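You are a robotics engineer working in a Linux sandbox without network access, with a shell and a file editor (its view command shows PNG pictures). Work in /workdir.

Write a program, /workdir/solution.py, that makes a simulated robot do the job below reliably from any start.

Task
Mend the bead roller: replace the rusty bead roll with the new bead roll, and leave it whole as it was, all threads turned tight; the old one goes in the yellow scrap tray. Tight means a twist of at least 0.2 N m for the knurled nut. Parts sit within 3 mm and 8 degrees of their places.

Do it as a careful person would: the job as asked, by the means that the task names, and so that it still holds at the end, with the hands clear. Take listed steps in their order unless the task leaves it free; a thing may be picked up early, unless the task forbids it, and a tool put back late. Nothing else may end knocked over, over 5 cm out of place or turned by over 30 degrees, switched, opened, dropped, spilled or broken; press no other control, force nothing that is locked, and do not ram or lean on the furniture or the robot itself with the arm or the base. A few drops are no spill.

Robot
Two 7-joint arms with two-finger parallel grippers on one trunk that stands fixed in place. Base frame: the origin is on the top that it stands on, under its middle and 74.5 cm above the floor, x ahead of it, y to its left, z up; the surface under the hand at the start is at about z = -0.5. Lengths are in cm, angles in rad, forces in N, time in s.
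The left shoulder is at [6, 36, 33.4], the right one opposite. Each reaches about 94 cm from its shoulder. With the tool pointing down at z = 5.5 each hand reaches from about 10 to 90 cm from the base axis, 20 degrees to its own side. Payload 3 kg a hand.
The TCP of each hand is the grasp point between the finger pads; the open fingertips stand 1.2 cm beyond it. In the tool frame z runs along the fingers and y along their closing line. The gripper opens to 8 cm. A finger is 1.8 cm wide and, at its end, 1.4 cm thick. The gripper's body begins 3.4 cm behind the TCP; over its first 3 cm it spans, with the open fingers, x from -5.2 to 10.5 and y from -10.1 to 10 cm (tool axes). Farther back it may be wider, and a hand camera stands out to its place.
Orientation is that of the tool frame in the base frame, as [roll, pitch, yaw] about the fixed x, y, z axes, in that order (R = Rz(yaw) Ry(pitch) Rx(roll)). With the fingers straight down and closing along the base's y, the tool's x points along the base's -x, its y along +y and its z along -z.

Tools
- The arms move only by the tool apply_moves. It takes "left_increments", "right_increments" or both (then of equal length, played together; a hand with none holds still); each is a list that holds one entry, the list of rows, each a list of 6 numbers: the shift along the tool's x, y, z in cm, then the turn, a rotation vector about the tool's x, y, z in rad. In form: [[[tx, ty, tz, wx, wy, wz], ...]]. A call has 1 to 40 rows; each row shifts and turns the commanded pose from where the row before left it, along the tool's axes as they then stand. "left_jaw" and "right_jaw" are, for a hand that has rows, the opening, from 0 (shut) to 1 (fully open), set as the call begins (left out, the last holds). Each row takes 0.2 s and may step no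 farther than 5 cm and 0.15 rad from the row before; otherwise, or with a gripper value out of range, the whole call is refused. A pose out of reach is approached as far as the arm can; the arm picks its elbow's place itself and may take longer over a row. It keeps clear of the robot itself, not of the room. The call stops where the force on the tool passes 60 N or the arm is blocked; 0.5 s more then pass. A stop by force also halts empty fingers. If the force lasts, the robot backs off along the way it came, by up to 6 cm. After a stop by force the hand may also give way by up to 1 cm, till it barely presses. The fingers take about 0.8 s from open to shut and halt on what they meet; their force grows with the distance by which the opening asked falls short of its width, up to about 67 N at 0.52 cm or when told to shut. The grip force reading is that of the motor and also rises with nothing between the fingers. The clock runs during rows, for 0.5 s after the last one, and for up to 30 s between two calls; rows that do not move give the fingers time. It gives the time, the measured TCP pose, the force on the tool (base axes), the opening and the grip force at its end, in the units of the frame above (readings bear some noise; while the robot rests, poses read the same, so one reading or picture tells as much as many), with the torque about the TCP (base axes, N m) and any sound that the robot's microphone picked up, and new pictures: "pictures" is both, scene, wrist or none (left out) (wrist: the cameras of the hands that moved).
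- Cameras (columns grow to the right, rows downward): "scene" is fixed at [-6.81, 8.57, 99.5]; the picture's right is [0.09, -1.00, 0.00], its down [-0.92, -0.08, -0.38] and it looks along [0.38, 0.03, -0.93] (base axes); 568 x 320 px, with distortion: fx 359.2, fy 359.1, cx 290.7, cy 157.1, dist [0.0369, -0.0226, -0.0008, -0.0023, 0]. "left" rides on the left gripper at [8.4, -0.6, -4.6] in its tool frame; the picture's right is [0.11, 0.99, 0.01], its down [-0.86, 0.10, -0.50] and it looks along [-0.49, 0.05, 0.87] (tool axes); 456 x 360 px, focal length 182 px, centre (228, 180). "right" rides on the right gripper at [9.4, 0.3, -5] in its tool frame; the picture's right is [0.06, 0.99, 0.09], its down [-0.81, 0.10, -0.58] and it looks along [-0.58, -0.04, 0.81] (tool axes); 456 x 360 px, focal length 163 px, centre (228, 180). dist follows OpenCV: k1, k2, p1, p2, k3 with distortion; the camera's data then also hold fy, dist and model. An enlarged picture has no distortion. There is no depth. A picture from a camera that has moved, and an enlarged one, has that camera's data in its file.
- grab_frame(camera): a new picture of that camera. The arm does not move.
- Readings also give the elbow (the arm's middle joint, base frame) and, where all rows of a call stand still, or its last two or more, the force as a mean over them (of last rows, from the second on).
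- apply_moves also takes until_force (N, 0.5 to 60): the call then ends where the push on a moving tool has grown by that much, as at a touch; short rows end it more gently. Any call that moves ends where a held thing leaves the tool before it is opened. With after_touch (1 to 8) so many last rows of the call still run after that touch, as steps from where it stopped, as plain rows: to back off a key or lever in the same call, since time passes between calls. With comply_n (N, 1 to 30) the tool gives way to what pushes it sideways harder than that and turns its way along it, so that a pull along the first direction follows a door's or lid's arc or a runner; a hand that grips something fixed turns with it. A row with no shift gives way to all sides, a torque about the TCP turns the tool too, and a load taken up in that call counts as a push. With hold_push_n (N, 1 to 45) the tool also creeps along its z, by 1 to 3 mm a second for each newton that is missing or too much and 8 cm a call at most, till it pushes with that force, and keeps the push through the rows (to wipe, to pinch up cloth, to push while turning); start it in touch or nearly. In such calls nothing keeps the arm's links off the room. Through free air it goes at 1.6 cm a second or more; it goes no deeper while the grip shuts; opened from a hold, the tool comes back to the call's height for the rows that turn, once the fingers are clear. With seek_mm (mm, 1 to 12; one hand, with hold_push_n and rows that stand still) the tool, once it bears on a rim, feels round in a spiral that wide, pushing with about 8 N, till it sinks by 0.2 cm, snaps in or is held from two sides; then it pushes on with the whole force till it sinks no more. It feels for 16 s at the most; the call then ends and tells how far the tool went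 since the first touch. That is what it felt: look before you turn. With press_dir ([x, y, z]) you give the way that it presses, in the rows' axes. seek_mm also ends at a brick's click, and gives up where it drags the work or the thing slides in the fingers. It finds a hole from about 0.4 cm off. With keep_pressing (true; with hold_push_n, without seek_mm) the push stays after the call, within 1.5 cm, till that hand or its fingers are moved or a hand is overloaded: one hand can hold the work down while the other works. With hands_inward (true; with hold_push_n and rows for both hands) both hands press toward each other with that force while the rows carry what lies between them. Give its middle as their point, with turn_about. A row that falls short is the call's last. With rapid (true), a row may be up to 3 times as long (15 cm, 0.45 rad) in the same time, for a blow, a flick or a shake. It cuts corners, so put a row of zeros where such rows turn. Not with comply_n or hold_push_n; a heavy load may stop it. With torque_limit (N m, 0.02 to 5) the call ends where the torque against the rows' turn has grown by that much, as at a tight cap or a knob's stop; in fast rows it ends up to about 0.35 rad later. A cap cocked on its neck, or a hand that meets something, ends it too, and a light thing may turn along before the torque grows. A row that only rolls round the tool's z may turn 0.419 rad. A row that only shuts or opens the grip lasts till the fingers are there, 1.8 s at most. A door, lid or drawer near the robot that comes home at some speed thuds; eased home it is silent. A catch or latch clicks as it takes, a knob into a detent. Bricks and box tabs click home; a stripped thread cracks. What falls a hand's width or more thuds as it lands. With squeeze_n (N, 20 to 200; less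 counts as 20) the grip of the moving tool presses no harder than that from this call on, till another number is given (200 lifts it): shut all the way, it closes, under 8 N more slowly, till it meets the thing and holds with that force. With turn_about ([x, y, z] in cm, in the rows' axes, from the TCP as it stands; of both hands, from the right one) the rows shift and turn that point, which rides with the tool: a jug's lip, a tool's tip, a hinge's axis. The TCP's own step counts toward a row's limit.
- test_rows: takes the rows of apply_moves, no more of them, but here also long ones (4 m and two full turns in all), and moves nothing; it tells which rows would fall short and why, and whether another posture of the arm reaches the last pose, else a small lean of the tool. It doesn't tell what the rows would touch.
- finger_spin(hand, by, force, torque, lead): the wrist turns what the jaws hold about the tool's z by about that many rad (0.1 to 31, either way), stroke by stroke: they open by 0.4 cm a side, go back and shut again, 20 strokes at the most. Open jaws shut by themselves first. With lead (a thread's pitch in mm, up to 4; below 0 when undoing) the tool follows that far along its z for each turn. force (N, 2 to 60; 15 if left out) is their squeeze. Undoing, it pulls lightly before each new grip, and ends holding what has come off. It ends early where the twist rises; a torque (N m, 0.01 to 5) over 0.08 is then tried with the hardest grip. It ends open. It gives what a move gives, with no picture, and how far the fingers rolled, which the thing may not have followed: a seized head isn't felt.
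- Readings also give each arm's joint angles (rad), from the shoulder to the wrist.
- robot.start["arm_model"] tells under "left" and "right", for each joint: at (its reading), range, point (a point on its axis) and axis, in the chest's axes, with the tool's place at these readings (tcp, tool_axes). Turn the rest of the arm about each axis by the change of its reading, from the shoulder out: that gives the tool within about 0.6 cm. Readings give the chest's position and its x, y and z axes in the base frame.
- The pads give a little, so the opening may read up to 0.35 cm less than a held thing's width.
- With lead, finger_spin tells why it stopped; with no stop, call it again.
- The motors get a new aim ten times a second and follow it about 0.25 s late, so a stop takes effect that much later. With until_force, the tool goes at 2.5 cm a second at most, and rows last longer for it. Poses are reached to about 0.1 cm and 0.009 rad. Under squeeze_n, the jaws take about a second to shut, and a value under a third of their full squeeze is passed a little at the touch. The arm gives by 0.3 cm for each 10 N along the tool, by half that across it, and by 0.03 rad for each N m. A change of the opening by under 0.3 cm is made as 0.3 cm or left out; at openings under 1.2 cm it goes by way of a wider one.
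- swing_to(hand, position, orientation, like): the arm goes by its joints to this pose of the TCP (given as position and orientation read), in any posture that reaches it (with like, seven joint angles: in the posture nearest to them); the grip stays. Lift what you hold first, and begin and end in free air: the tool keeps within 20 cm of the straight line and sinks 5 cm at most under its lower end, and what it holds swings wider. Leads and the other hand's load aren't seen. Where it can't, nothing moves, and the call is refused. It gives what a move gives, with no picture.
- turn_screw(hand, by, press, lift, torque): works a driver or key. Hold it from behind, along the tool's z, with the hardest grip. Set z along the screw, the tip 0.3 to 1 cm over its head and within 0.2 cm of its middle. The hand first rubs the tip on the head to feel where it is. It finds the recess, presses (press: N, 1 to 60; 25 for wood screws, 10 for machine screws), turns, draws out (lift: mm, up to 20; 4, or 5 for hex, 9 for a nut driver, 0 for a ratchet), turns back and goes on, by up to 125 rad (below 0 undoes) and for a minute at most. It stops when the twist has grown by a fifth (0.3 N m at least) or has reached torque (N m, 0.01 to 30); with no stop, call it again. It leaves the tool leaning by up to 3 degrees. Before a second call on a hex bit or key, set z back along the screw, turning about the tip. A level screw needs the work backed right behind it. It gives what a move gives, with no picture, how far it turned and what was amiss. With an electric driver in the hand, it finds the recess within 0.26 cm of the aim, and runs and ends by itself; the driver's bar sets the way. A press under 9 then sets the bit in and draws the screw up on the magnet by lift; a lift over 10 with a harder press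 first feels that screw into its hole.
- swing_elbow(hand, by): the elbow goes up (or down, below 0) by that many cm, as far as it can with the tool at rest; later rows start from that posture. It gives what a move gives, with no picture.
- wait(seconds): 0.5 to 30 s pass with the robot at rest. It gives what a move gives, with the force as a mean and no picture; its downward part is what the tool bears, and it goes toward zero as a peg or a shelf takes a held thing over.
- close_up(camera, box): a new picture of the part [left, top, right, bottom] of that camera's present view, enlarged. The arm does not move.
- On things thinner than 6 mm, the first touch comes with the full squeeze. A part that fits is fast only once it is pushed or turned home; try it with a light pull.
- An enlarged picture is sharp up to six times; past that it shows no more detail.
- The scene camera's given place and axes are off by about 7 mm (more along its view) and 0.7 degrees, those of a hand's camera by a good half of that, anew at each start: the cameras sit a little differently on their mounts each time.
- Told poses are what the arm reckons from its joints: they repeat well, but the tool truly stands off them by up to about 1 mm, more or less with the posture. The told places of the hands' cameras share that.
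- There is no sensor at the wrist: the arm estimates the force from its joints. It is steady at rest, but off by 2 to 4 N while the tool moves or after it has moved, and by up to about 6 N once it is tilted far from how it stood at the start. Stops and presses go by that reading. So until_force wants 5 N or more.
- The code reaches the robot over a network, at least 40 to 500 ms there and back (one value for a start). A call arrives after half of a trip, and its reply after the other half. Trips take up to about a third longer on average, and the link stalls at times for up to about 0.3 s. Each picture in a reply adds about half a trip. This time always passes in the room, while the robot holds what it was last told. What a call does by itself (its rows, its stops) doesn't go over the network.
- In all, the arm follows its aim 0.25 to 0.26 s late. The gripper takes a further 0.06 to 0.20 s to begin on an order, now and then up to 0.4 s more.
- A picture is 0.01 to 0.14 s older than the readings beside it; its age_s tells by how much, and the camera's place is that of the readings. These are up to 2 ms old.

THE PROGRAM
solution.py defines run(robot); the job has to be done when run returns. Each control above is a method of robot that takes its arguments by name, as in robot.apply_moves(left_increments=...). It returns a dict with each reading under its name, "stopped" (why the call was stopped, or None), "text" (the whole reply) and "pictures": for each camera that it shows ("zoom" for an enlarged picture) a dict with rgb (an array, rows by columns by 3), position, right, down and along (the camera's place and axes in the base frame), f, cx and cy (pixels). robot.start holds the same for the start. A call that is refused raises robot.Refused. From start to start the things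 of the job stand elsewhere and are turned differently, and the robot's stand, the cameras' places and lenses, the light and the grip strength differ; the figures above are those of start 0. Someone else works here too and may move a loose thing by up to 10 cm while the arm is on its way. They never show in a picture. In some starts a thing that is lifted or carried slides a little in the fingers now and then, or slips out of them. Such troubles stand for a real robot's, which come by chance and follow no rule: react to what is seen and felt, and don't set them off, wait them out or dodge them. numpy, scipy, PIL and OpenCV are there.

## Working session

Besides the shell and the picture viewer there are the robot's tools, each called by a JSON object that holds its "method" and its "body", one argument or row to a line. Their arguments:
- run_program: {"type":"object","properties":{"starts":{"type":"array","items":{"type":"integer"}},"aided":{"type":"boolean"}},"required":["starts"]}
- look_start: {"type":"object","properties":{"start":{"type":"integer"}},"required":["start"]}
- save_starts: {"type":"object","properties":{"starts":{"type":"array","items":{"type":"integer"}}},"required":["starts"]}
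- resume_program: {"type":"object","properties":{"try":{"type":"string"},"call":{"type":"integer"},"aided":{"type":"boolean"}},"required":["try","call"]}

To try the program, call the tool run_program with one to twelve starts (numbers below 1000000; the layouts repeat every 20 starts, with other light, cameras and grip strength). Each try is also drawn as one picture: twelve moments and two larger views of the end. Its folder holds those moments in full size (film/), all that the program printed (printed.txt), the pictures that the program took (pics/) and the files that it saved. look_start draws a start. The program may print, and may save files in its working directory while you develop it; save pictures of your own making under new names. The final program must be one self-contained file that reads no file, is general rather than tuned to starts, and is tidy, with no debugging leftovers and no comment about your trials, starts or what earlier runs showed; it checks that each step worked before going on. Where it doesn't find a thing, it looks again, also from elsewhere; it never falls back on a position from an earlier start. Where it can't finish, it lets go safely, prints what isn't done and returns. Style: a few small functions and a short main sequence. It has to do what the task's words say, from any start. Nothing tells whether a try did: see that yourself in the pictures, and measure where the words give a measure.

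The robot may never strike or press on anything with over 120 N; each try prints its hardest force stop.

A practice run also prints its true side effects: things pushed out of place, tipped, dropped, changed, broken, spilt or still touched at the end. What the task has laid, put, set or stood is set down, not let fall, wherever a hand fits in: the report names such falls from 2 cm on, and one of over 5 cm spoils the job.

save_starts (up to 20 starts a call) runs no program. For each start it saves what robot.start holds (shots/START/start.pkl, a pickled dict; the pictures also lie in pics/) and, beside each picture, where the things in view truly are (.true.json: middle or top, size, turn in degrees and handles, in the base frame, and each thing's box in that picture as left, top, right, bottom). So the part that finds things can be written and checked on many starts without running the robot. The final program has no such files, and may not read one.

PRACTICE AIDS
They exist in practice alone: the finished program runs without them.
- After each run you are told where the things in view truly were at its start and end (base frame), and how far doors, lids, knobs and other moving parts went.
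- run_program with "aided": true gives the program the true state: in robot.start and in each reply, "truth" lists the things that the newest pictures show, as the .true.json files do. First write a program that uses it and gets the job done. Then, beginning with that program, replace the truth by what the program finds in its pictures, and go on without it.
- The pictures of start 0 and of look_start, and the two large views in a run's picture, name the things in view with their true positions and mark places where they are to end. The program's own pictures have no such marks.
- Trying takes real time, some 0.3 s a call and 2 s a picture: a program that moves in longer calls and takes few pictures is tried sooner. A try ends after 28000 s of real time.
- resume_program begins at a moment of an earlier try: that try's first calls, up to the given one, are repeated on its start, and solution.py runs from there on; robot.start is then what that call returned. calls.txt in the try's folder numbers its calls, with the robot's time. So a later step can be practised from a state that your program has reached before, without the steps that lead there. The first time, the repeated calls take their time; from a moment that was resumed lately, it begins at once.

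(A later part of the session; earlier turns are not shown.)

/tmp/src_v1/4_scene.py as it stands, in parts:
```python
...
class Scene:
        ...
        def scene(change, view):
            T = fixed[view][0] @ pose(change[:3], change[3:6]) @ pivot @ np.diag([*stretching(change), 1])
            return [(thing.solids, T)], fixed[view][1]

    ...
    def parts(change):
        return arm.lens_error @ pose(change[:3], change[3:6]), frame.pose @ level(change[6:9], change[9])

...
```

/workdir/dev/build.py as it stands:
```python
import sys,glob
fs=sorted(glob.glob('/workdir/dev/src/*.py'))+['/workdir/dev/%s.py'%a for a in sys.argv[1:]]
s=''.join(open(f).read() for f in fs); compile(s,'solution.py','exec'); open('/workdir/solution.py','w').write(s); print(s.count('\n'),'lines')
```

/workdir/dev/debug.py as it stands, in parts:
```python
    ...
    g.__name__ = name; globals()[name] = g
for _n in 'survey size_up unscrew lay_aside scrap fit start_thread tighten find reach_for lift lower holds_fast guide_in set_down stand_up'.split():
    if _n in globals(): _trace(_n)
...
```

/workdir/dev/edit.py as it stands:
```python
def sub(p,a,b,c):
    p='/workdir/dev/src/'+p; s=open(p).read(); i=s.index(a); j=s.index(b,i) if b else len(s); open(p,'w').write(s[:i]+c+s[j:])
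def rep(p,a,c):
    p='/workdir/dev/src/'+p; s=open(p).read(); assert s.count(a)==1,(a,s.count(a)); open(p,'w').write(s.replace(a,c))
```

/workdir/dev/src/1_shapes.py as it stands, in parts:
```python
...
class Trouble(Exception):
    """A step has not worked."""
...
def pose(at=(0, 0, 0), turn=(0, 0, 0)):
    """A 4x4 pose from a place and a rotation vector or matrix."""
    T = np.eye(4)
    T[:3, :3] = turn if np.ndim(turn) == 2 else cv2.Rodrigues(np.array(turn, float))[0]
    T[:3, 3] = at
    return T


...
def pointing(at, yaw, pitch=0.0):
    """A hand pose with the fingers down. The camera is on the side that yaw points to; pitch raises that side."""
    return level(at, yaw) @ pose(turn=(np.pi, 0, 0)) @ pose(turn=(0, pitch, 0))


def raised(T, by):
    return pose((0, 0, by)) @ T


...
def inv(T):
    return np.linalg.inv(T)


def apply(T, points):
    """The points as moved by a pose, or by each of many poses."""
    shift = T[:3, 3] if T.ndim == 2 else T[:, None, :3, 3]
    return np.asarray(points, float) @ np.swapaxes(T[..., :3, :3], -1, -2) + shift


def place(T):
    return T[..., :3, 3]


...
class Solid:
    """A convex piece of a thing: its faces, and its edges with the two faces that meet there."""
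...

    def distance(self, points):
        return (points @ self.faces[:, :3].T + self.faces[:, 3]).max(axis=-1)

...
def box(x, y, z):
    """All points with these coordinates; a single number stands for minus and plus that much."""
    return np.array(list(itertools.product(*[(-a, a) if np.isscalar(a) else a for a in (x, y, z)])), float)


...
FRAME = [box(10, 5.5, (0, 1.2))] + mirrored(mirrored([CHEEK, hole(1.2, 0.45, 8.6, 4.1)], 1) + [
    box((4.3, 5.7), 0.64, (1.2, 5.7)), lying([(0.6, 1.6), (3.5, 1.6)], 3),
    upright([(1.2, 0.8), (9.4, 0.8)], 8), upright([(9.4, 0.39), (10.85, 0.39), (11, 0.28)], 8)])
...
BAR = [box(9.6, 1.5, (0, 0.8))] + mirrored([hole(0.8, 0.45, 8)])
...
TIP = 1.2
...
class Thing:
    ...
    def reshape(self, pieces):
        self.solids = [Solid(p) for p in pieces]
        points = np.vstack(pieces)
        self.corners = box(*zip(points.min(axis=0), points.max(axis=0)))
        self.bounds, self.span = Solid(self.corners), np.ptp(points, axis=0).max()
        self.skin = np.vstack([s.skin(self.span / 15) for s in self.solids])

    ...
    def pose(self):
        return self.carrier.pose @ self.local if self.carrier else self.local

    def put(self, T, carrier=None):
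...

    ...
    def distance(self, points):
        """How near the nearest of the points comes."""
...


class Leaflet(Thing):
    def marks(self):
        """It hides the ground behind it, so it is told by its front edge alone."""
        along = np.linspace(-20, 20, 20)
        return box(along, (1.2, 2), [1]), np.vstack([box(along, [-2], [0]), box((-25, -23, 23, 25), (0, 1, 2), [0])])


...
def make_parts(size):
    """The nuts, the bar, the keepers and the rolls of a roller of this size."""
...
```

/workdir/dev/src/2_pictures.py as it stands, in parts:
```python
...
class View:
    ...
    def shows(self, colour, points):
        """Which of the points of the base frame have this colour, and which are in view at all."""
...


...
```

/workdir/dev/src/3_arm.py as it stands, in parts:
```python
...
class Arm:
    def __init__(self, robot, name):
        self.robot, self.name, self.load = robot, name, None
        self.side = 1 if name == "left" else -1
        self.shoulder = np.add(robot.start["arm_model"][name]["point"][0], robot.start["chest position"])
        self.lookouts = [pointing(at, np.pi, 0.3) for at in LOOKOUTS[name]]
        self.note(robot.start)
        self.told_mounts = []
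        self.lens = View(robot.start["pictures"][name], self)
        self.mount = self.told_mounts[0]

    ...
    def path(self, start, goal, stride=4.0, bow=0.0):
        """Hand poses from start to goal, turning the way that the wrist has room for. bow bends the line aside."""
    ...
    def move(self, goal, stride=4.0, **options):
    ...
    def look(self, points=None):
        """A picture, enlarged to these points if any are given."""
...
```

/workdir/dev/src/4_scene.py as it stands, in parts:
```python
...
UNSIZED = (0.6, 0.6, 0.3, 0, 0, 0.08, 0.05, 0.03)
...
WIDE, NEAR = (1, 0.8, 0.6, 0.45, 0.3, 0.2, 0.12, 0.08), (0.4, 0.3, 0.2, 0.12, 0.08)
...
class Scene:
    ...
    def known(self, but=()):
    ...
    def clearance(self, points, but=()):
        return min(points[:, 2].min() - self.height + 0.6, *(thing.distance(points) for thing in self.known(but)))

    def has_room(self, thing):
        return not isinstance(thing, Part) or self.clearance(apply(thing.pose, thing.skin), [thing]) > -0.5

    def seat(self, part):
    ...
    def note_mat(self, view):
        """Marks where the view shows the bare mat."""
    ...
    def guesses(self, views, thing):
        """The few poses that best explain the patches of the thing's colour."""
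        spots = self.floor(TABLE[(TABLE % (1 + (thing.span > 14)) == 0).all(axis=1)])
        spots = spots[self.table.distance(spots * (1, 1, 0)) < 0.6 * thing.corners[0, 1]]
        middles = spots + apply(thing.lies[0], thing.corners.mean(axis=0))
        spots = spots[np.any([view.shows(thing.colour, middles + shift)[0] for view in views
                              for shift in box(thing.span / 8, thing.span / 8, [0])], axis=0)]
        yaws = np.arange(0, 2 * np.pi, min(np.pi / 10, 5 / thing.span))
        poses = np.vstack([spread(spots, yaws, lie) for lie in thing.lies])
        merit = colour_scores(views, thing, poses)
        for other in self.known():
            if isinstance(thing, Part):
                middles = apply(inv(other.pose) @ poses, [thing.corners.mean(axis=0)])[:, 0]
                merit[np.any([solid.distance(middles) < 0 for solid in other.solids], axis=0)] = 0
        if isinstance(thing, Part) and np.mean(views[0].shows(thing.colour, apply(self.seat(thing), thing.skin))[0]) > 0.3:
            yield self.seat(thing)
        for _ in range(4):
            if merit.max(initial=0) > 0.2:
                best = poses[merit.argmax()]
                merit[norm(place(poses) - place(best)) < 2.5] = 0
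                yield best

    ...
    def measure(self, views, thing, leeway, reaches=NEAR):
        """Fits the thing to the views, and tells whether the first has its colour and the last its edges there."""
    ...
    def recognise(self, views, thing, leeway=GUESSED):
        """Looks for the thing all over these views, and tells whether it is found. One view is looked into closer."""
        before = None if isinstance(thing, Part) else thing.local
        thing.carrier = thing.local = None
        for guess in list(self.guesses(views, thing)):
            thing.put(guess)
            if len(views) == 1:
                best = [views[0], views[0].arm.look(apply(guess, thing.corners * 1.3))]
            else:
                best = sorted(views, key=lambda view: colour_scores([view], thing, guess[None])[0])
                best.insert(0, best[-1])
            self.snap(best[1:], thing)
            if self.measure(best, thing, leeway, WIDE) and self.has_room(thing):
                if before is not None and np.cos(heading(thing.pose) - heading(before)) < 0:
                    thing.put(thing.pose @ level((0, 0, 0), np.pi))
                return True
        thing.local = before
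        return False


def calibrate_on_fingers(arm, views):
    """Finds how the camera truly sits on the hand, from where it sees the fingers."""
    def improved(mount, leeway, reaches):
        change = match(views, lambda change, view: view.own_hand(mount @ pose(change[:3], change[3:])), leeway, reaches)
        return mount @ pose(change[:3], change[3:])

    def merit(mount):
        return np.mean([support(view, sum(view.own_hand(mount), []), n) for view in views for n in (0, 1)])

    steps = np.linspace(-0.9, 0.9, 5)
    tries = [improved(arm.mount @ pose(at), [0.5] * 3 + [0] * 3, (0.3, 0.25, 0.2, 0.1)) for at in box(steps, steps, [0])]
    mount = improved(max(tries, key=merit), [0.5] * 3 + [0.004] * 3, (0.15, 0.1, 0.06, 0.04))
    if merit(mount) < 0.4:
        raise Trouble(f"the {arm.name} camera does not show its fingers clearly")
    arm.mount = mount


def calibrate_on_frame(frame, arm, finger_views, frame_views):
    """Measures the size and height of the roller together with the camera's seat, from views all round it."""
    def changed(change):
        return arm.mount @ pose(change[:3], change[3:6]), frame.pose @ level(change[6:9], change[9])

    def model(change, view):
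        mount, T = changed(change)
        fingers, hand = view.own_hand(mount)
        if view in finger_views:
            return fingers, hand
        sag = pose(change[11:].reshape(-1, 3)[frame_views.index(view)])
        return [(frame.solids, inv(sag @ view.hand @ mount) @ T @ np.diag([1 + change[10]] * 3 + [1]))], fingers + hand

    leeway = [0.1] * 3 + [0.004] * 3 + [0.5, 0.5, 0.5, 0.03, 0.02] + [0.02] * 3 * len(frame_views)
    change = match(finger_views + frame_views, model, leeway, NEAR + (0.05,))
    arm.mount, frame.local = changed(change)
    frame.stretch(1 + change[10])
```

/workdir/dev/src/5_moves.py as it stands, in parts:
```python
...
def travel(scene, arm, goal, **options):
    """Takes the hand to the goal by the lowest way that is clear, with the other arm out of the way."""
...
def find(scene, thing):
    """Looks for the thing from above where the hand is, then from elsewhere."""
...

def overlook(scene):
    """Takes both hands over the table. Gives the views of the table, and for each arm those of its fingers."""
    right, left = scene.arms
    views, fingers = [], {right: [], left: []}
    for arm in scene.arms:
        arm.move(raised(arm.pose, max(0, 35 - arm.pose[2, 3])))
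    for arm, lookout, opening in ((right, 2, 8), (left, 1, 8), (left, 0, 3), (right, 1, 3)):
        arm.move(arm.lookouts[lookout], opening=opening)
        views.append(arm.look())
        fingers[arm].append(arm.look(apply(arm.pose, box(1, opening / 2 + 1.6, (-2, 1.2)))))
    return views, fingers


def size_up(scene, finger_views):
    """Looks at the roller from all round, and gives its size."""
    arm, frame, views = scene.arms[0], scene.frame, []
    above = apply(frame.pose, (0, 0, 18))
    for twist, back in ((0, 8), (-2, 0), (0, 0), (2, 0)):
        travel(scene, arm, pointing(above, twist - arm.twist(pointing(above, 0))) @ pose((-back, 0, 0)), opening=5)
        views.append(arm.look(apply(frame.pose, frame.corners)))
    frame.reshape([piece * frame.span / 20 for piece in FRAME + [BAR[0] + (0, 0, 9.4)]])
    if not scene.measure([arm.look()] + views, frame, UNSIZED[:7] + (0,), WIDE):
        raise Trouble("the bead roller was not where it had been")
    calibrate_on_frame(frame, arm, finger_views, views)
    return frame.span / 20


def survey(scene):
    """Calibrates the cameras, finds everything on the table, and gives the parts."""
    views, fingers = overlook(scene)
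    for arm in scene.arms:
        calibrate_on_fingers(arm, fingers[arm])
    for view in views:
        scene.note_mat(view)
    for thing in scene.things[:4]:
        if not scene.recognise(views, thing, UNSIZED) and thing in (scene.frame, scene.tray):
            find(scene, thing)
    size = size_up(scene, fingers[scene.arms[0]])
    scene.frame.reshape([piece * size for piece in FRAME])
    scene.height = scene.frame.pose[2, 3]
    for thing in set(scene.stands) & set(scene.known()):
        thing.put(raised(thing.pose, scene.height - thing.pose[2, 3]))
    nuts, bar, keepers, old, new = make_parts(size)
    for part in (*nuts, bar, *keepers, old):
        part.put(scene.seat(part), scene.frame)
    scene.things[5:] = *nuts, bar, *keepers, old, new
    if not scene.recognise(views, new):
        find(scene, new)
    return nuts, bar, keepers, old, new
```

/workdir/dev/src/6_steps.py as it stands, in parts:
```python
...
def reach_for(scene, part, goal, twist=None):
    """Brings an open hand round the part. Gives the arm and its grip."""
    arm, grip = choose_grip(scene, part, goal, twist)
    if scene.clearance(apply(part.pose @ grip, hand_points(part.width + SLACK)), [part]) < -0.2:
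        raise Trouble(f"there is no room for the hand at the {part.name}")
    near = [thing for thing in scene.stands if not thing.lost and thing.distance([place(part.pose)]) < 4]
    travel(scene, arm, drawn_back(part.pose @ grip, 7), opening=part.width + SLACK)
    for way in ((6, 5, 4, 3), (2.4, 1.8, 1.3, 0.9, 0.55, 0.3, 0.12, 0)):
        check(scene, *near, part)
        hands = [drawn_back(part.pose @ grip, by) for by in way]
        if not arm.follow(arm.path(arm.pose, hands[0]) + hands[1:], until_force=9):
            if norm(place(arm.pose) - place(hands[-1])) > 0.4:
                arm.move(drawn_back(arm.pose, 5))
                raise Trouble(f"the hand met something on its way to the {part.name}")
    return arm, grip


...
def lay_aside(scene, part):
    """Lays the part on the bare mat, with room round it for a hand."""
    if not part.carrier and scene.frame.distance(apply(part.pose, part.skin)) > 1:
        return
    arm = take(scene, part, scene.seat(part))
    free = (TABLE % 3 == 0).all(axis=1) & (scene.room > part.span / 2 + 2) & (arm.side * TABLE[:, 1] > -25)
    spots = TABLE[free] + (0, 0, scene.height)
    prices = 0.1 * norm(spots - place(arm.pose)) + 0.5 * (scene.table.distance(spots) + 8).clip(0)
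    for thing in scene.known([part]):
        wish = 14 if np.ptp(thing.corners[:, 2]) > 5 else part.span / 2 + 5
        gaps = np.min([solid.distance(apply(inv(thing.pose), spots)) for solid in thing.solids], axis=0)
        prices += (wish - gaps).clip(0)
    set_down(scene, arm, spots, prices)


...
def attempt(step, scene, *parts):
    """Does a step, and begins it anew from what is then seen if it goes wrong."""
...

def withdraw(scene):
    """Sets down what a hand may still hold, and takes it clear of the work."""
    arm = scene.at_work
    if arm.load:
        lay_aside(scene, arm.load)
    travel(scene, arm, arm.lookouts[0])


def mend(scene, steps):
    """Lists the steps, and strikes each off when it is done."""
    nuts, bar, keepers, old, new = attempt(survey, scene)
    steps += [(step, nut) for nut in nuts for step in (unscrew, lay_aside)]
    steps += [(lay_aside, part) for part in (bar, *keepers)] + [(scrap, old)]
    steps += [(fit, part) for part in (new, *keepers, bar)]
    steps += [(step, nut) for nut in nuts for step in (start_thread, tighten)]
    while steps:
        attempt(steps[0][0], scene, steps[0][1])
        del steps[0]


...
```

```bash
cd /workdir && cat > /tmp/e2.py <<'EOF'
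import sys; sys.path.insert(0,'/workdir/dev')
from edit import *
sub('4_scene.py','        for other in self.known():\n            if isinstance(thing, Part):','        for _ in range(4):','''        if isinstance(thing, Part):
            for other in self.known():
                gaps = other.gaps(apply(poses, [thing.middle])[:, 0])
                merit[gaps < (1.5 if other.colour == thing.colour else 0.3)] = 0
            if np.mean(views[0].shows(thing.colour, apply(self.seat(thing), thing.skin))[0]) > 0.3:
                yield self.seat(thing)
''')
rep('4_scene.py','apply(thing.lies[0], thing.corners.mean(axis=0))','apply(thing.lies[0], thing.middle)')
rep('4_scene.py','''        return not isinstance(thing, Part) or self.clearance(apply(thing.pose, thing.skin), [thing]) > -0.5
''','''        """Whether the thing can be where it is thought to be, without reaching into others."""
        skin, middle = (self.clearance(apply(thing.pose, points), [thing]) for points in (thing.skin, [thing.middle]))
        return not isinstance(thing, Part) or skin > -0.5 and middle > 0
''')
rep('4_scene.py','        before = None if isinstance(thing, Part) else thing.local\n','        before = None if thing.lost else thing.pose\n')
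rep('4_scene.py','        thing.local = before\n','        thing.local = None if isinstance(thing, Part) else before\n')
rep('1_shapes.py','''        self.bounds, self.span = Solid(self.corners), np.ptp(points, axis=0).max()
''','''        self.bounds, self.middle = Solid(self.corners), self.corners.mean(axis=0)
        self.span = np.ptp(points, axis=0).max()
''')
sub('1_shapes.py','    def distance(self, points):\n        """How near','class Leaflet','''    def gaps(self, points):
        """How far each of the points of the base frame is from the thing."""
        points = apply(inv(self.pose), points)
        gaps = self.bounds.distance(points)
        near = gaps < 2
        gaps[near] = np.min([solid.distance(points[near]) for solid in self.solids], axis=0)
        return gaps


''')
rep('4_scene.py','*(thing.distance(points) for thing in self.known(but)))','*(thing.gaps(points).min() for thing in self.known(but)))')
rep('6_steps.py','thing.distance([place(part.pose)]) < 4]','thing.gaps([place(part.pose)]) < 4]')
rep('6_steps.py','scene.frame.distance(apply(part.pose, part.skin)) > 1','scene.frame.gaps(apply(part.pose, part.skin)).min() > 1')
rep('6_steps.py','''        gaps = np.min([solid.distance(apply(inv(thing.pose), spots)) for solid in thing.solids], axis=0)
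        prices += (wish - gaps).clip(0)
''','''        prices += (wish - thing.gaps(spots)).clip(0)
''')
sub('5_moves.py','def overlook(',None,'''def overlook(scene):
    """Takes both hands over the table, calibrates their cameras and finds the large things. Gives the views."""
    right, left = scene.arms
    views = []
    for arm in scene.arms:
        arm.move(raised(arm.pose, max(0, 35 - arm.pose[2, 3])))
    for arm, lookout, opening in ((right, 2, 8), (left, 1, 8), (left, 0, 3), (right, 1, 3)):
        scene.at_work = arm
        arm.move(arm.lookouts[lookout], opening=opening)
        views.append(arm.look())
        arm.finger_views.append(arm.look(apply(arm.pose, box(1, opening / 2 + 1.6, (-2, TIP)))))
    for arm in scene.arms:
        calibrate_on_fingers(arm)
    for view in views:
        scene.note_mat(view)
    for thing in scene.things[:4]:
        if not scene.recognise(views, thing, UNSIZED) and thing in (scene.frame, scene.tray):
            find(scene, thing)
    return views


def size_up(scene):
    """Looks at the roller from all round. Finds the height of the table, and gives the size of the roller."""
    arm, frame, views = scene.arms[0], scene.frame, []
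    above = apply(frame.pose, (0, 0, 18))
    for twist, back in ((0, 8), (-2, 0), (0, 0), (2, 0)):
        travel(scene, arm, pointing(above, twist - arm.twist(pointing(above, 0))) @ pose((-back, 0, 0)), opening=5)
        views.append(arm.look(apply(frame.pose, frame.corners)))
    frame.reshape([piece * frame.span / 20 for piece in FRAME + [BAR[0] + (0, 0, 9.4)]])
    if not scene.measure([arm.look()] + views, frame, UNSIZED[:7] + (0,), WIDE):
        find(scene, frame)
        raise Trouble("the bead roller was not where it had been")
    calibrate_on_frame(frame, arm, views)
    frame.reshape([piece * frame.span / 20 for piece in FRAME])
    scene.height = frame.pose[2, 3]
    for thing in set(scene.stands) & set(scene.known()):
        thing.put(raised(thing.pose, scene.height - thing.pose[2, 3]))
    return frame.span / 20
''')
rep('3_arm.py','self.told_mounts = []','self.told_mounts, self.finger_views = [], []')
rep('4_scene.py','''def calibrate_on_fingers(arm, views):
    """Finds how the camera truly sits on the hand, from where it sees the fingers."""
''','''def calibrate_on_fingers(arm):
    """Finds how the camera truly sits on the hand, from where it sees the fingers."""
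    views = arm.finger_views

''')
p='/workdir/dev/src/4_scene.py'; s=open(p).read()
s=s.replace('def calibrate_on_frame(frame, arm, finger_views, frame_views)','def calibrate_on_frame(frame, arm, views)').replace(' in finger_views',' in arm.finger_views').replace('(finger_views + ','(arm.finger_views + ').replace('frame_views','views'); open(p,'w').write(s)
rep('6_steps.py','''def withdraw(''','''def survey(scene):
    """Finds everything on the table, and gives the parts."""
    views = attempt(overlook, scene)
    nuts, bar, keepers, old, new = make_parts(attempt(size_up, scene))
    for part in (*nuts, bar, *keepers, old):
        part.put(scene.seat(part), scene.frame)
    scene.things += [*nuts, bar, *keepers, old, new]
    if not scene.recognise(views, new):
        find(scene, new)
    return nuts, bar, keepers, old, new


def withdraw(''')
rep('6_steps.py','= attempt(survey, scene)','= survey(scene)')
EOF
python3 /tmp/e2.py && sed -i "s/'survey size_up/'overlook size_up withdraw/" dev/debug.py && python3 dev/build.py debug && grep -n "\.distance(" dev/src/*.py | cut -c1-170; cat dev/data.py
```

```text
1248 lines
dev/src/1_shapes.py:234:        gaps = self.bounds.distance(points)
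dev/src/1_shapes.py:236:        gaps[near] = np.min([solid.distance(points[near]) for solid in self.solids], axis=0)
dev/src/4_scene.py:57:            over = plate.distance(apply(inv(thing.pose), points) * (1, 1, 0)) < 0.01
dev/src/4_scene.py:89:        spots = spots[self.table.distance(spots * (1, 1, 0)) < 0.6 * thing.corners[0, 1]]
dev/src/6_steps.py:114:    prices = 0.1 * norm(spots - place(arm.pose)) + 0.5 * (scene.table.distance(spots) + 8).clip(0)
dev/src/6_steps.py:123:        return not roll.carrier and tray.bounds.distance(apply(inv(tray.pose) @ roll.pose, box(5, [0], [0]))).max() < 0.2
import pickle, numpy as np, cv2, glob, types
STARTS=(1,2,3,6,7,9,10,11,15,16,17,18)
def module():
    S=types.ModuleType('S')
    for f in sorted(glob.glob('/workdir/dev/src/*.py')): exec(compile(open(f).read(),f,'exec'),S.__dict__)
    return S
def load(S, st):
    tr, out = pickle.load(open(f'/workdir/runs/012_start{st}/data.pkl','rb')); res=[]; arms={}
    for tag, hand, d in out:
        v = S.View.__new__(S.View); v.__dict__.update(d)
        v.tone = np.sqrt(cv2.GaussianBlur(v.rgb.astype(np.float32), (0, 0), 0.7) + 4)
        if hand not in arms:
            a=arms[hand]=S.Arm.__new__(S.Arm); a.name=hand; a.told_mount=v.told_mount; a.lens_error=np.eye(4); a.load=None
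        v.tag, v.arm = tag, arms[hand]
        res.append(v)
    return tr, res, arms
```

```bash
cd /workdir && python3 - <<'EOF'
import sys; sys.path.insert(0,'/workdir/dev')
from edit import *
rep('6_steps.py','''        return not roll.carrier and tray.bounds.distance(apply(inv(tray.pose) @ roll.pose, box(5, [0], [0]))).max() < 0.2
''','''        ends = apply(inv(tray.pose) @ raised(roll.pose, -1), box(5, [0], [0]))
        return not roll.carrier and tray.bounds.distance(ends).max() < 0
''')
EOF
python3 dev/build.py debug
```

```text
1249 lines
```

{"method": "run_program", "body": {
  "starts": [0,4,5,6,7,8,9,10],
  "aided": true
}}

```text
start 0: the program ran to its end; ended at 807 s after 359 calls; force stops 0; side effects: none; picture: runs/018_start0/film.png
truly, at the start (base frame, cm): bead roller frame middle [28.7, 10.1, 5.0], turned -125.0 degrees; new bead roll middle [27.6, 41.7, 2.5], turned 37.0 degrees; bridge bar middle [28.7, 10.1, 9.2], turned -125.0 degrees; bearing keeper middle [31.6, 14.1, 7.6], turned -125.0 degrees; knurled nut middle [33.3, 16.6, 10.4], turned -103.0 degrees; knurled nut middle [24.2, 3.6, 10.4], turned -163.0 degrees; rusty bead roll middle [28.7, 10.1, 5.7], turned -125.0 degrees; yellow scrap tray top [23.7, -13.0, -0.1], turned -87.0 degrees; bead roller leaflet middle [52.5, 5.5, 12.8], turned -91.0 degrees; roll rest middle [26.8, 41.9, 1.3], turned -88.0 degrees
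truly, at the end (base frame, cm): bead roller frame middle [28.7, 10.1, 5.0], turned -125.0 degrees; new bead roll middle [28.7, 10.1, 5.7], turned -125.0 degrees; bridge bar middle [28.8, 10.1, 9.2], turned -125.0 degrees; bearing keeper middle [26.0, 6.0, 7.6], turned -125.0 degrees; knurled nut middle [33.3, 16.5, 10.3], turned -158.0 degrees; knurled nut middle [24.2, 3.6, 10.3], turned 130.0 degrees; rusty bead roll middle [23.7, -13.2, 1.8], turned -90.0 degrees; yellow scrap tray top [23.7, -13.0, -0.1], turned -87.0 degrees; roll rest middle [26.8, 41.9, 1.3], turned -88.0 degrees; shop rag middle [56.0, 88.4, 16.6], its own corners [[51.5, 95.3, 15.8], [58.5, 96.0, 15.8], [68.1, 86.3, 18.4], [51.2, 76.6, 16.0]], 53% lying open; orange t-shirt middle [21.2, 81.5, 3.6], its own corners (two of the hem, then the upper outer ends) [[10.3, 82.2, 0.3], [23.0, 82.6, -0.3], [11.0, 71.7, 0.6], [13.9, 88.7, -0.4]], the middle of its top edge [32.9, 78.8, 0.1], 13% lying open
Trying again: the fingers missed the new roll.
The bead roller is mended.
clock 807 calls 359 pics 119 real 1015 cpu 62

start 4: the program ran to its end; ended at 110 s after 85 calls; force stops 0; side effects: none; picture: runs/018_start4/film.png
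truly, at the start (base frame, cm): bead roller frame middle [27.5, 10.3, 5.3], turned -90.0 degrees; new bead roll middle [28.1, 37.6, 2.9], turned -138.0 degrees; bridge bar middle [27.5, 10.3, 9.5], turned -90.0 degrees; bearing keeper middle [27.5, 15.2, 7.9], turned -90.0 degrees; bearing keeper middle [27.6, 5.5, 7.9], turned -90.0 degrees; knurled nut middle [27.5, 18.1, 10.8], turned -39.0 degrees; knurled nut middle [27.6, 2.6, 10.7], turned 41.0 degrees; rusty bead roll middle [27.5, 10.3, 6.1], turned -90.0 degrees; yellow scrap tray top [27.6, -16.2, 0.3], turned -70.0 degrees; bead roller leaflet middle [52.9, 17.2, 13.2], turned -91.0 degrees
truly, at the end (base frame, cm): bead roller frame middle [27.5, 10.3, 5.3], turned -90.0 degrees; new bead roll middle [28.1, 37.6, 2.9], turned -138.0 degrees; bridge bar middle [27.5, 10.3, 9.5], turned -90.0 degrees; bearing keeper middle [27.5, 15.2, 7.9], turned -90.0 degrees; bearing keeper middle [27.6, 5.5, 7.9], turned -90.0 degrees; knurled nut middle [27.5, 18.1, 10.8], turned -39.0 degrees; knurled nut middle [27.6, 2.6, 10.7], turned 41.0 degrees; rusty bead roll middle [27.5, 10.3, 6.1], turned -90.0 degrees; yellow scrap tray top [27.6, -16.2, 0.3], turned -70.0 degrees; roll rest middle [30.5, 38.2, 1.7], turned -109.0 degrees; shop rag middle [51.0, 91.4, 17.0], its own corners [[46.0, 98.0, 16.2], [53.0, 99.2, 16.3], [63.2, 90.1, 18.8], [47.0, 79.3, 16.4]], 53% lying open
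Trying again: the right camera does not show its fingers clearly.
Trying again: the right camera does not show its fingers clearly.
Trying again: the right camera does not show its fingers clearly.
Trying again: the right camera does not show its fingers clearly.
Trying again: the right camera does not show its fingers clearly.
Giving up: the right camera does not show its fingers clearly. Not done: the whole job.
clock 110 calls 85 pics 48 real 105 cpu 16

start 5: the program ran to its end; ended at 494 s after 275 calls; force stops 0; side effects: none; picture: runs/018_start5/film.png
truly, at the start (base frame, cm): bead roller frame middle [23.1, 11.1, 4.9], turned -70.0 degrees; new bead roll middle [32.5, 39.7, 2.6], turned -172.0 degrees; bridge bar middle [23.1, 11.1, 9.0], turned -70.0 degrees; bearing keeper middle [24.8, 6.7, 7.4], turned -70.0 degrees; knurled nut middle [20.5, 18.1, 10.2], turned 173.0 degrees; knurled nut middle [25.7, 4.1, 10.1], turned 88.0 degrees; rusty bead roll middle [23.1, 11.1, 5.6], turned -70.0 degrees; yellow scrap tray top [33.5, -14.1, 0.1], turned -93.0 degrees; roll rest middle [34.4, 39.9, 1.4], turned -66.0 degrees; bead roller leaflet middle [61.7, 14.3, 13.0], turned -94.0 degrees; scrap tray middle [33.5, -14.1, 1.3], turned -93.0 degrees
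truly, at the end (base frame, cm): bead roller frame middle [23.1, 11.1, 4.9], turned -70.0 degrees; new bead roll middle [23.1, 11.1, 5.6], turned -69.0 degrees; bridge bar middle [52.2, -24.3, 0.1], turned 60.0 degrees; bearing keeper middle [21.3, 16.0, 7.5], turned -67.0 degrees; bearing keeper middle [24.7, 6.6, 7.4], turned -70.0 degrees; knurled nut middle [32.9, 30.8, 1.1], turned -2.0 degrees; knurled nut middle [39.1, 24.0, 0.4], turned 13.0 degrees; rusty bead roll middle [33.3, -13.5, 1.8], turned -105.0 degrees; yellow scrap tray top [33.5, -14.1, 0.1], turned -93.0 degrees; roll rest middle [34.4, 39.9, 1.4], turned -66.0 degrees; orange t-shirt middle [26.5, 84.5, 3.8], its own corners (two of the hem, then the upper outer ends) [[15.5, 84.7, 0.5], [28.2, 85.7, -0.1], [16.7, 74.3, 0.8], [18.9, 91.5, -0.2]], the middle of its top edge [38.3, 82.3, 0.3], 13% lying open
Trying again: the knurled nut slipped out of the fingers.
Trying again: the bridge bar was not where it had been.
Trying again: the bridge bar slipped out of the fingers.
Trying again: the bridge bar slipped out of the fingers.
Trying again: the bridge bar has not gone home.
Trying again: the bridge bar has not gone home.
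Giving up: the bridge bar has not gone home. Not done: fit (bridge bar), start thread (knurled nut), tighten (knurled nut), start thread (knurled nut), tighten (knurled nut).
clock 494 calls 275 pics 108 real 569 cpu 52

start 6: the program ran to its end; ended at 458 s after 268 calls; force stops 0; side effects: none; picture: runs/018_start6/film.png
truly, at the start (base frame, cm): bead roller frame middle [35.9, 1.4, 4.8], turned -98.0 degrees; new bead roll middle [35.0, 27.8, 2.4], turned 17.0 degrees; bridge bar middle [35.9, 1.4, 9.0], turned -98.0 degrees; bearing keeper middle [36.5, 6.2, 7.4], turned -98.0 degrees; bearing keeper middle [35.3, -3.4, 7.4], turned -98.0 degrees; knurled nut middle [36.9, 9.1, 10.0], turned -98.0 degrees; knurled nut middle [34.9, -6.2, 10.0], turned -98.0 degrees; rusty bead roll middle [35.9, 1.4, 5.6], turned -98.0 degrees; yellow scrap tray top [32.0, -24.5, -0.1], turned -106.0 degrees; bead roller leaflet middle [57.6, 1.4, 12.7], turned -95.0 degrees; scrap tray middle [32.0, -24.5, 1.0], turned -106.0 degrees; roll rest middle [35.5, 26.8, 1.2], turned -118.0 degrees
truly, at the end (base frame, cm): bead roller frame middle [35.9, 1.4, 4.8], turned -97.0 degrees; new bead roll middle [35.9, 1.5, 5.5], turned 83.0 degrees; bridge bar middle [35.9, -51.0, -0.1], turned 179.0 degrees; bearing keeper middle [53.4, -35.9, 0.5], turned -148.0 degrees; bearing keeper middle [42.0, -41.9, 0.7], turned -150.0 degrees; knurled nut middle [15.1, 15.0, 0.2], turned 65.0 degrees; knurled nut middle [45.1, -33.1, 0.2], turned 6.0 degrees; rusty bead roll middle [31.8, -25.1, 1.7], turned -45.0 degrees; yellow scrap tray top [32.0, -24.5, -0.1], turned -106.0 degrees; orange t-shirt middle [29.3, 71.3, 3.6], its own corners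 (two of the hem, then the upper outer ends) [[18.4, 72.4, 0.2], [31.1, 72.3, -0.4], [18.6, 61.9, 0.6], [22.2, 78.8, -0.4]], the middle of its top edge [40.8, 68.1, 0.0], 13% lying open; shop rag middle [64.3, 76.6, 16.6], its own corners [[60.1, 83.7, 15.7], [67.2, 84.0, 15.8], [76.3, 73.9, 18.3], [59.0, 65.0, 15.9]], 53% lying open
Trying again: the keeper slipped out of the fingers.
Trying again: the keeper has not gone home.
Trying again: the keeper has not gone home.
Trying again: the keeper has not gone home.
Trying again: the keeper has not gone home.
Trying again: the keeper has not gone home.
Giving up: the keeper has not gone home. Not done: fit (keeper), fit (keeper), fit (bridge bar), start thread (knurled nut), tighten (knurled nut), start thread (knurled nut), tighten (knurled nut).
Trying again: something is under the keeper.
Trying again: the keeper slipped out of the fingers.
clock 458 calls 268 pics 101 real 584 cpu 46

start 7: the program ran to its end; ended at 374 s after 202 calls; force stops 0; side effects: none; picture: runs/018_start7/film.png
truly, at the start (base frame, cm): bead roller frame middle [26.4, 15.1, 5.2], turned -75.0 degrees; new bead roll middle [25.9, 40.6, 2.8], turned -161.0 degrees; bridge bar middle [26.4, 15.1, 9.3], turned -75.0 degrees; bearing keeper middle [25.1, 19.7, 7.7], turned -75.0 degrees; bearing keeper middle [27.6, 10.5, 7.7], turned -75.0 degrees; knurled nut middle [24.4, 22.4, 10.4], turned 170.0 degrees; knurled nut middle [28.3, 7.8, 10.5], turned 177.0 degrees; rusty bead roll middle [26.4, 15.1, 5.9], turned -75.0 degrees; bead roller leaflet middle [49.1, 11.8, 13.2], turned -96.0 degrees; roll rest middle [25.3, 42.3, 1.6], turned -89.0 degrees
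truly, at the end (base frame, cm): bead roller frame middle [26.3, 15.1, 5.2], turned -75.0 degrees; new bead roll middle [25.9, 40.6, 2.8], turned -161.0 degrees; bridge bar middle [39.1, -36.0, 0.3], turned -135.0 degrees; bearing keeper middle [48.1, -39.0, 1.1], turned -150.0 degrees; bearing keeper middle [54.0, -32.9, 1.1], turned -135.0 degrees; knurled nut middle [39.0, -23.9, 0.6], turned -98.0 degrees; knurled nut middle [48.0, -24.0, 0.6], turned 58.0 degrees; rusty bead roll middle [24.0, -13.6, 2.0], turned -88.0 degrees; yellow scrap tray top [22.4, -16.0, 0.3], turned -74.0 degrees; roll rest middle [25.3, 42.3, 1.6], turned -89.0 degrees; shop rag middle [55.3, 86.2, 17.0], its own corners [[51.1, 93.3, 16.1], [58.2, 93.7, 16.2], [67.3, 83.5, 18.8], [49.9, 74.7, 16.4]], 53% lying open; orange t-shirt middle [20.2, 81.1, 4.0], its own corners (two of the hem, then the upper outer ends) [[9.3, 82.3, 0.7], [22.0, 82.1, 0.0], [9.5, 71.8, 1.0], [13.2, 88.7, 0.0]], the middle of its top edge [31.8, 77.8, 0.4], 13% lying open
Trying again: the fingers missed the new roll.
Trying again: the fingers missed the new roll.
Trying again: the fingers missed the new roll.
Trying again: the fingers missed the new roll.
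Trying again: the fingers missed the new roll.
Giving up: the fingers missed the new roll. Not done: fit (new roll), fit (keeper), fit (keeper), fit (bridge bar), start thread (knurled nut), tighten (knurled nut), start thread (knurled nut), tighten (knurled nut).
clock 374 calls 202 pics 65 real 461 cpu 64

start 8: the program ran to its end; ended at 662 s after 312 calls; force stops 0; side effects: none; picture: runs/018_start8/film.png
truly, at the start (base frame, cm): bead roller frame middle [23.2, 11.6, 5.0], turned -159.0 degrees; new bead roll middle [25.7, 43.4, 2.6], turned -156.0 degrees; bridge bar middle [23.2, 11.6, 9.2], turned -159.0 degrees; knurled nut middle [30.4, 14.4, 10.5], turned -30.0 degrees; knurled nut middle [15.9, 8.8, 10.5], turned 3.0 degrees; yellow scrap tray top [31.7, -12.9, 0.1], turned -89.0 degrees; bead roller leaflet middle [52.9, 8.8, 13.0], turned -85.0 degrees
truly, at the end (base frame, cm): bead roller frame middle [26.6, 7.4, 5.0], turned -119.0 degrees; new bead roll middle [26.6, 7.4, 5.8], turned -119.0 degrees; bridge bar middle [26.6, 7.5, 9.2], turned -119.0 degrees; bearing keeper middle [24.2, 3.2, 7.6], turned -119.0 degrees; knurled nut middle [30.4, 14.2, 10.3], turned 88.0 degrees; knurled nut middle [38.9, -35.9, 0.4], turned -147.0 degrees; rusty bead roll middle [31.6, -14.2, 1.9], turned 149.0 degrees; yellow scrap tray top [31.6, -14.2, 0.1], turned -90.0 degrees; roll rest middle [22.9, 44.3, 1.4], turned -84.0 degrees; shop rag middle [42.7, 93.1, 16.8], its own corners [[37.1, 99.2, 15.9], [43.9, 101.0, 16.0], [55.0, 93.0, 18.6], [39.9, 80.7, 16.1]], 53% lying open
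Trying again: the bead roller was not where it had been.
Trying again: the knurled nut was not where it had been.
Trying again: the knurled nut was not where it had been.
Trying again: the knurled nut was not where it had been.
Trying again: the knurled nut was not where it had been.
Giving up: there is no room for the hand at the knurled nut. Not done: tighten (knurled nut), start thread (knurled nut), tighten (knurled nut).
clock 662 calls 312 pics 122 real 868 cpu 63

start 9: the program ran to its end; ended at 788 s after 372 calls; force stops 0; side effects: none; picture: runs/018_start9/film.png
truly, at the start (base frame, cm): bead roller frame middle [37.5, 18.6, 5.2], turned -76.0 degrees; new bead roll middle [32.0, 41.4, 2.7], turned 21.0 degrees; bridge bar middle [37.5, 18.6, 9.5], turned -76.0 degrees; bearing keeper middle [36.3, 23.4, 7.8], turned -76.0 degrees; bearing keeper middle [38.8, 13.8, 7.8], turned -76.0 degrees; knurled nut middle [35.6, 26.3, 10.6], turned -76.0 degrees; knurled nut middle [39.5, 10.9, 10.6], turned 177.0 degrees; rusty bead roll middle [37.5, 18.6, 5.9], turned -76.0 degrees; roll rest middle [32.0, 41.4, 1.5], turned -123.0 degrees; bead roller leaflet middle [59.2, 10.1, 13.0], turned -91.0 degrees
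truly, at the end (base frame, cm): bead roller frame middle [39.7, 19.3, 5.2], turned -86.0 degrees; new bead roll middle [39.7, 19.2, 5.9], turned -87.0 degrees; bridge bar middle [39.7, 19.3, 9.5], turned -86.0 degrees; bearing keeper middle [39.4, 24.2, 7.8], turned -86.0 degrees; bearing keeper middle [39.9, 14.4, 7.8], turned -87.0 degrees; knurled nut middle [39.2, 27.2, 10.6], turned -143.0 degrees; knurled nut middle [40.2, 11.3, 10.6], turned 49.0 degrees; rusty bead roll middle [29.9, -19.0, 1.9], turned -91.0 degrees; yellow scrap tray top [29.2, -20.0, 0.1], turned -90.0 degrees; roll rest middle [32.0, 41.4, 1.5], turned -123.0 degrees
Trying again: the fingers missed the knurled nut.
Trying again: the bead roller was not where it had been.
The bead roller is mended.
clock 788 calls 372 pics 124 real 1014 cpu 54

start 10: the program ran to its end; ended at 483 s after 274 calls; force stops 0; side effects: none; picture: runs/018_start10/film.png
truly, at the start (base frame, cm): bead roller frame middle [33.5, 10.3, 5.0], turned -133.0 degrees; new bead roll middle [39.7, 44.8, 2.7], turned 154.0 degrees; bridge bar middle [33.5, 10.3, 9.0], turned -133.0 degrees; bearing keeper middle [36.7, 13.6, 7.5], turned -133.0 degrees; bearing keeper middle [30.3, 6.9, 7.5], turned -133.0 degrees; knurled nut middle [38.6, 15.6, 10.1], turned -133.0 degrees; knurled nut middle [28.4, 4.9, 10.1], turned -133.0 degrees; rusty bead roll middle [33.5, 10.3, 5.8], turned -133.0 degrees; yellow scrap tray top [24.6, -18.5, 0.3], turned -99.0 degrees; bead roller leaflet middle [58.8, 16.8, 13.2], turned -90.0 degrees; roll rest middle [38.0, 46.1, 1.6], turned -76.0 degrees
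truly, at the end (base frame, cm): bead roller frame middle [33.4, 10.2, 5.0], turned -133.0 degrees; new bead roll middle [33.5, 10.2, 5.8], turned 47.0 degrees; bridge bar middle [45.1, -36.0, 0.3], turned 165.0 degrees; bearing keeper middle [57.2, -17.8, 0.9], turned -75.0 degrees; bearing keeper middle [42.1, -27.0, 1.1], turned 180.0 degrees; knurled nut middle [39.0, -18.0, 0.6], turned -29.0 degrees; knurled nut middle [42.9, -14.8, 0.6], turned -21.0 degrees; rusty bead roll middle [25.0, -18.7, 2.0], turned -165.0 degrees; yellow scrap tray top [24.6, -18.5, 0.3], turned -99.0 degrees; roll rest middle [38.0, 46.1, 1.6], turned -76.0 degrees
Trying again: the rusty roll slipped out of the fingers.
Trying again: the keeper slipped out of the fingers.
Trying again: the keeper has not gone home.
Trying again: the keeper has not gone home.
Trying again: the keeper has not gone home.
Trying again: the keeper has not gone home.
Giving up: the keeper has not gone home. Not done: fit (keeper), fit (keeper), fit (bridge bar), start thread (knurled nut), tighten (knurled nut), start thread (knurled nut), tighten (knurled nut).
clock 483 calls 274 pics 103 real 575 cpu 43
```

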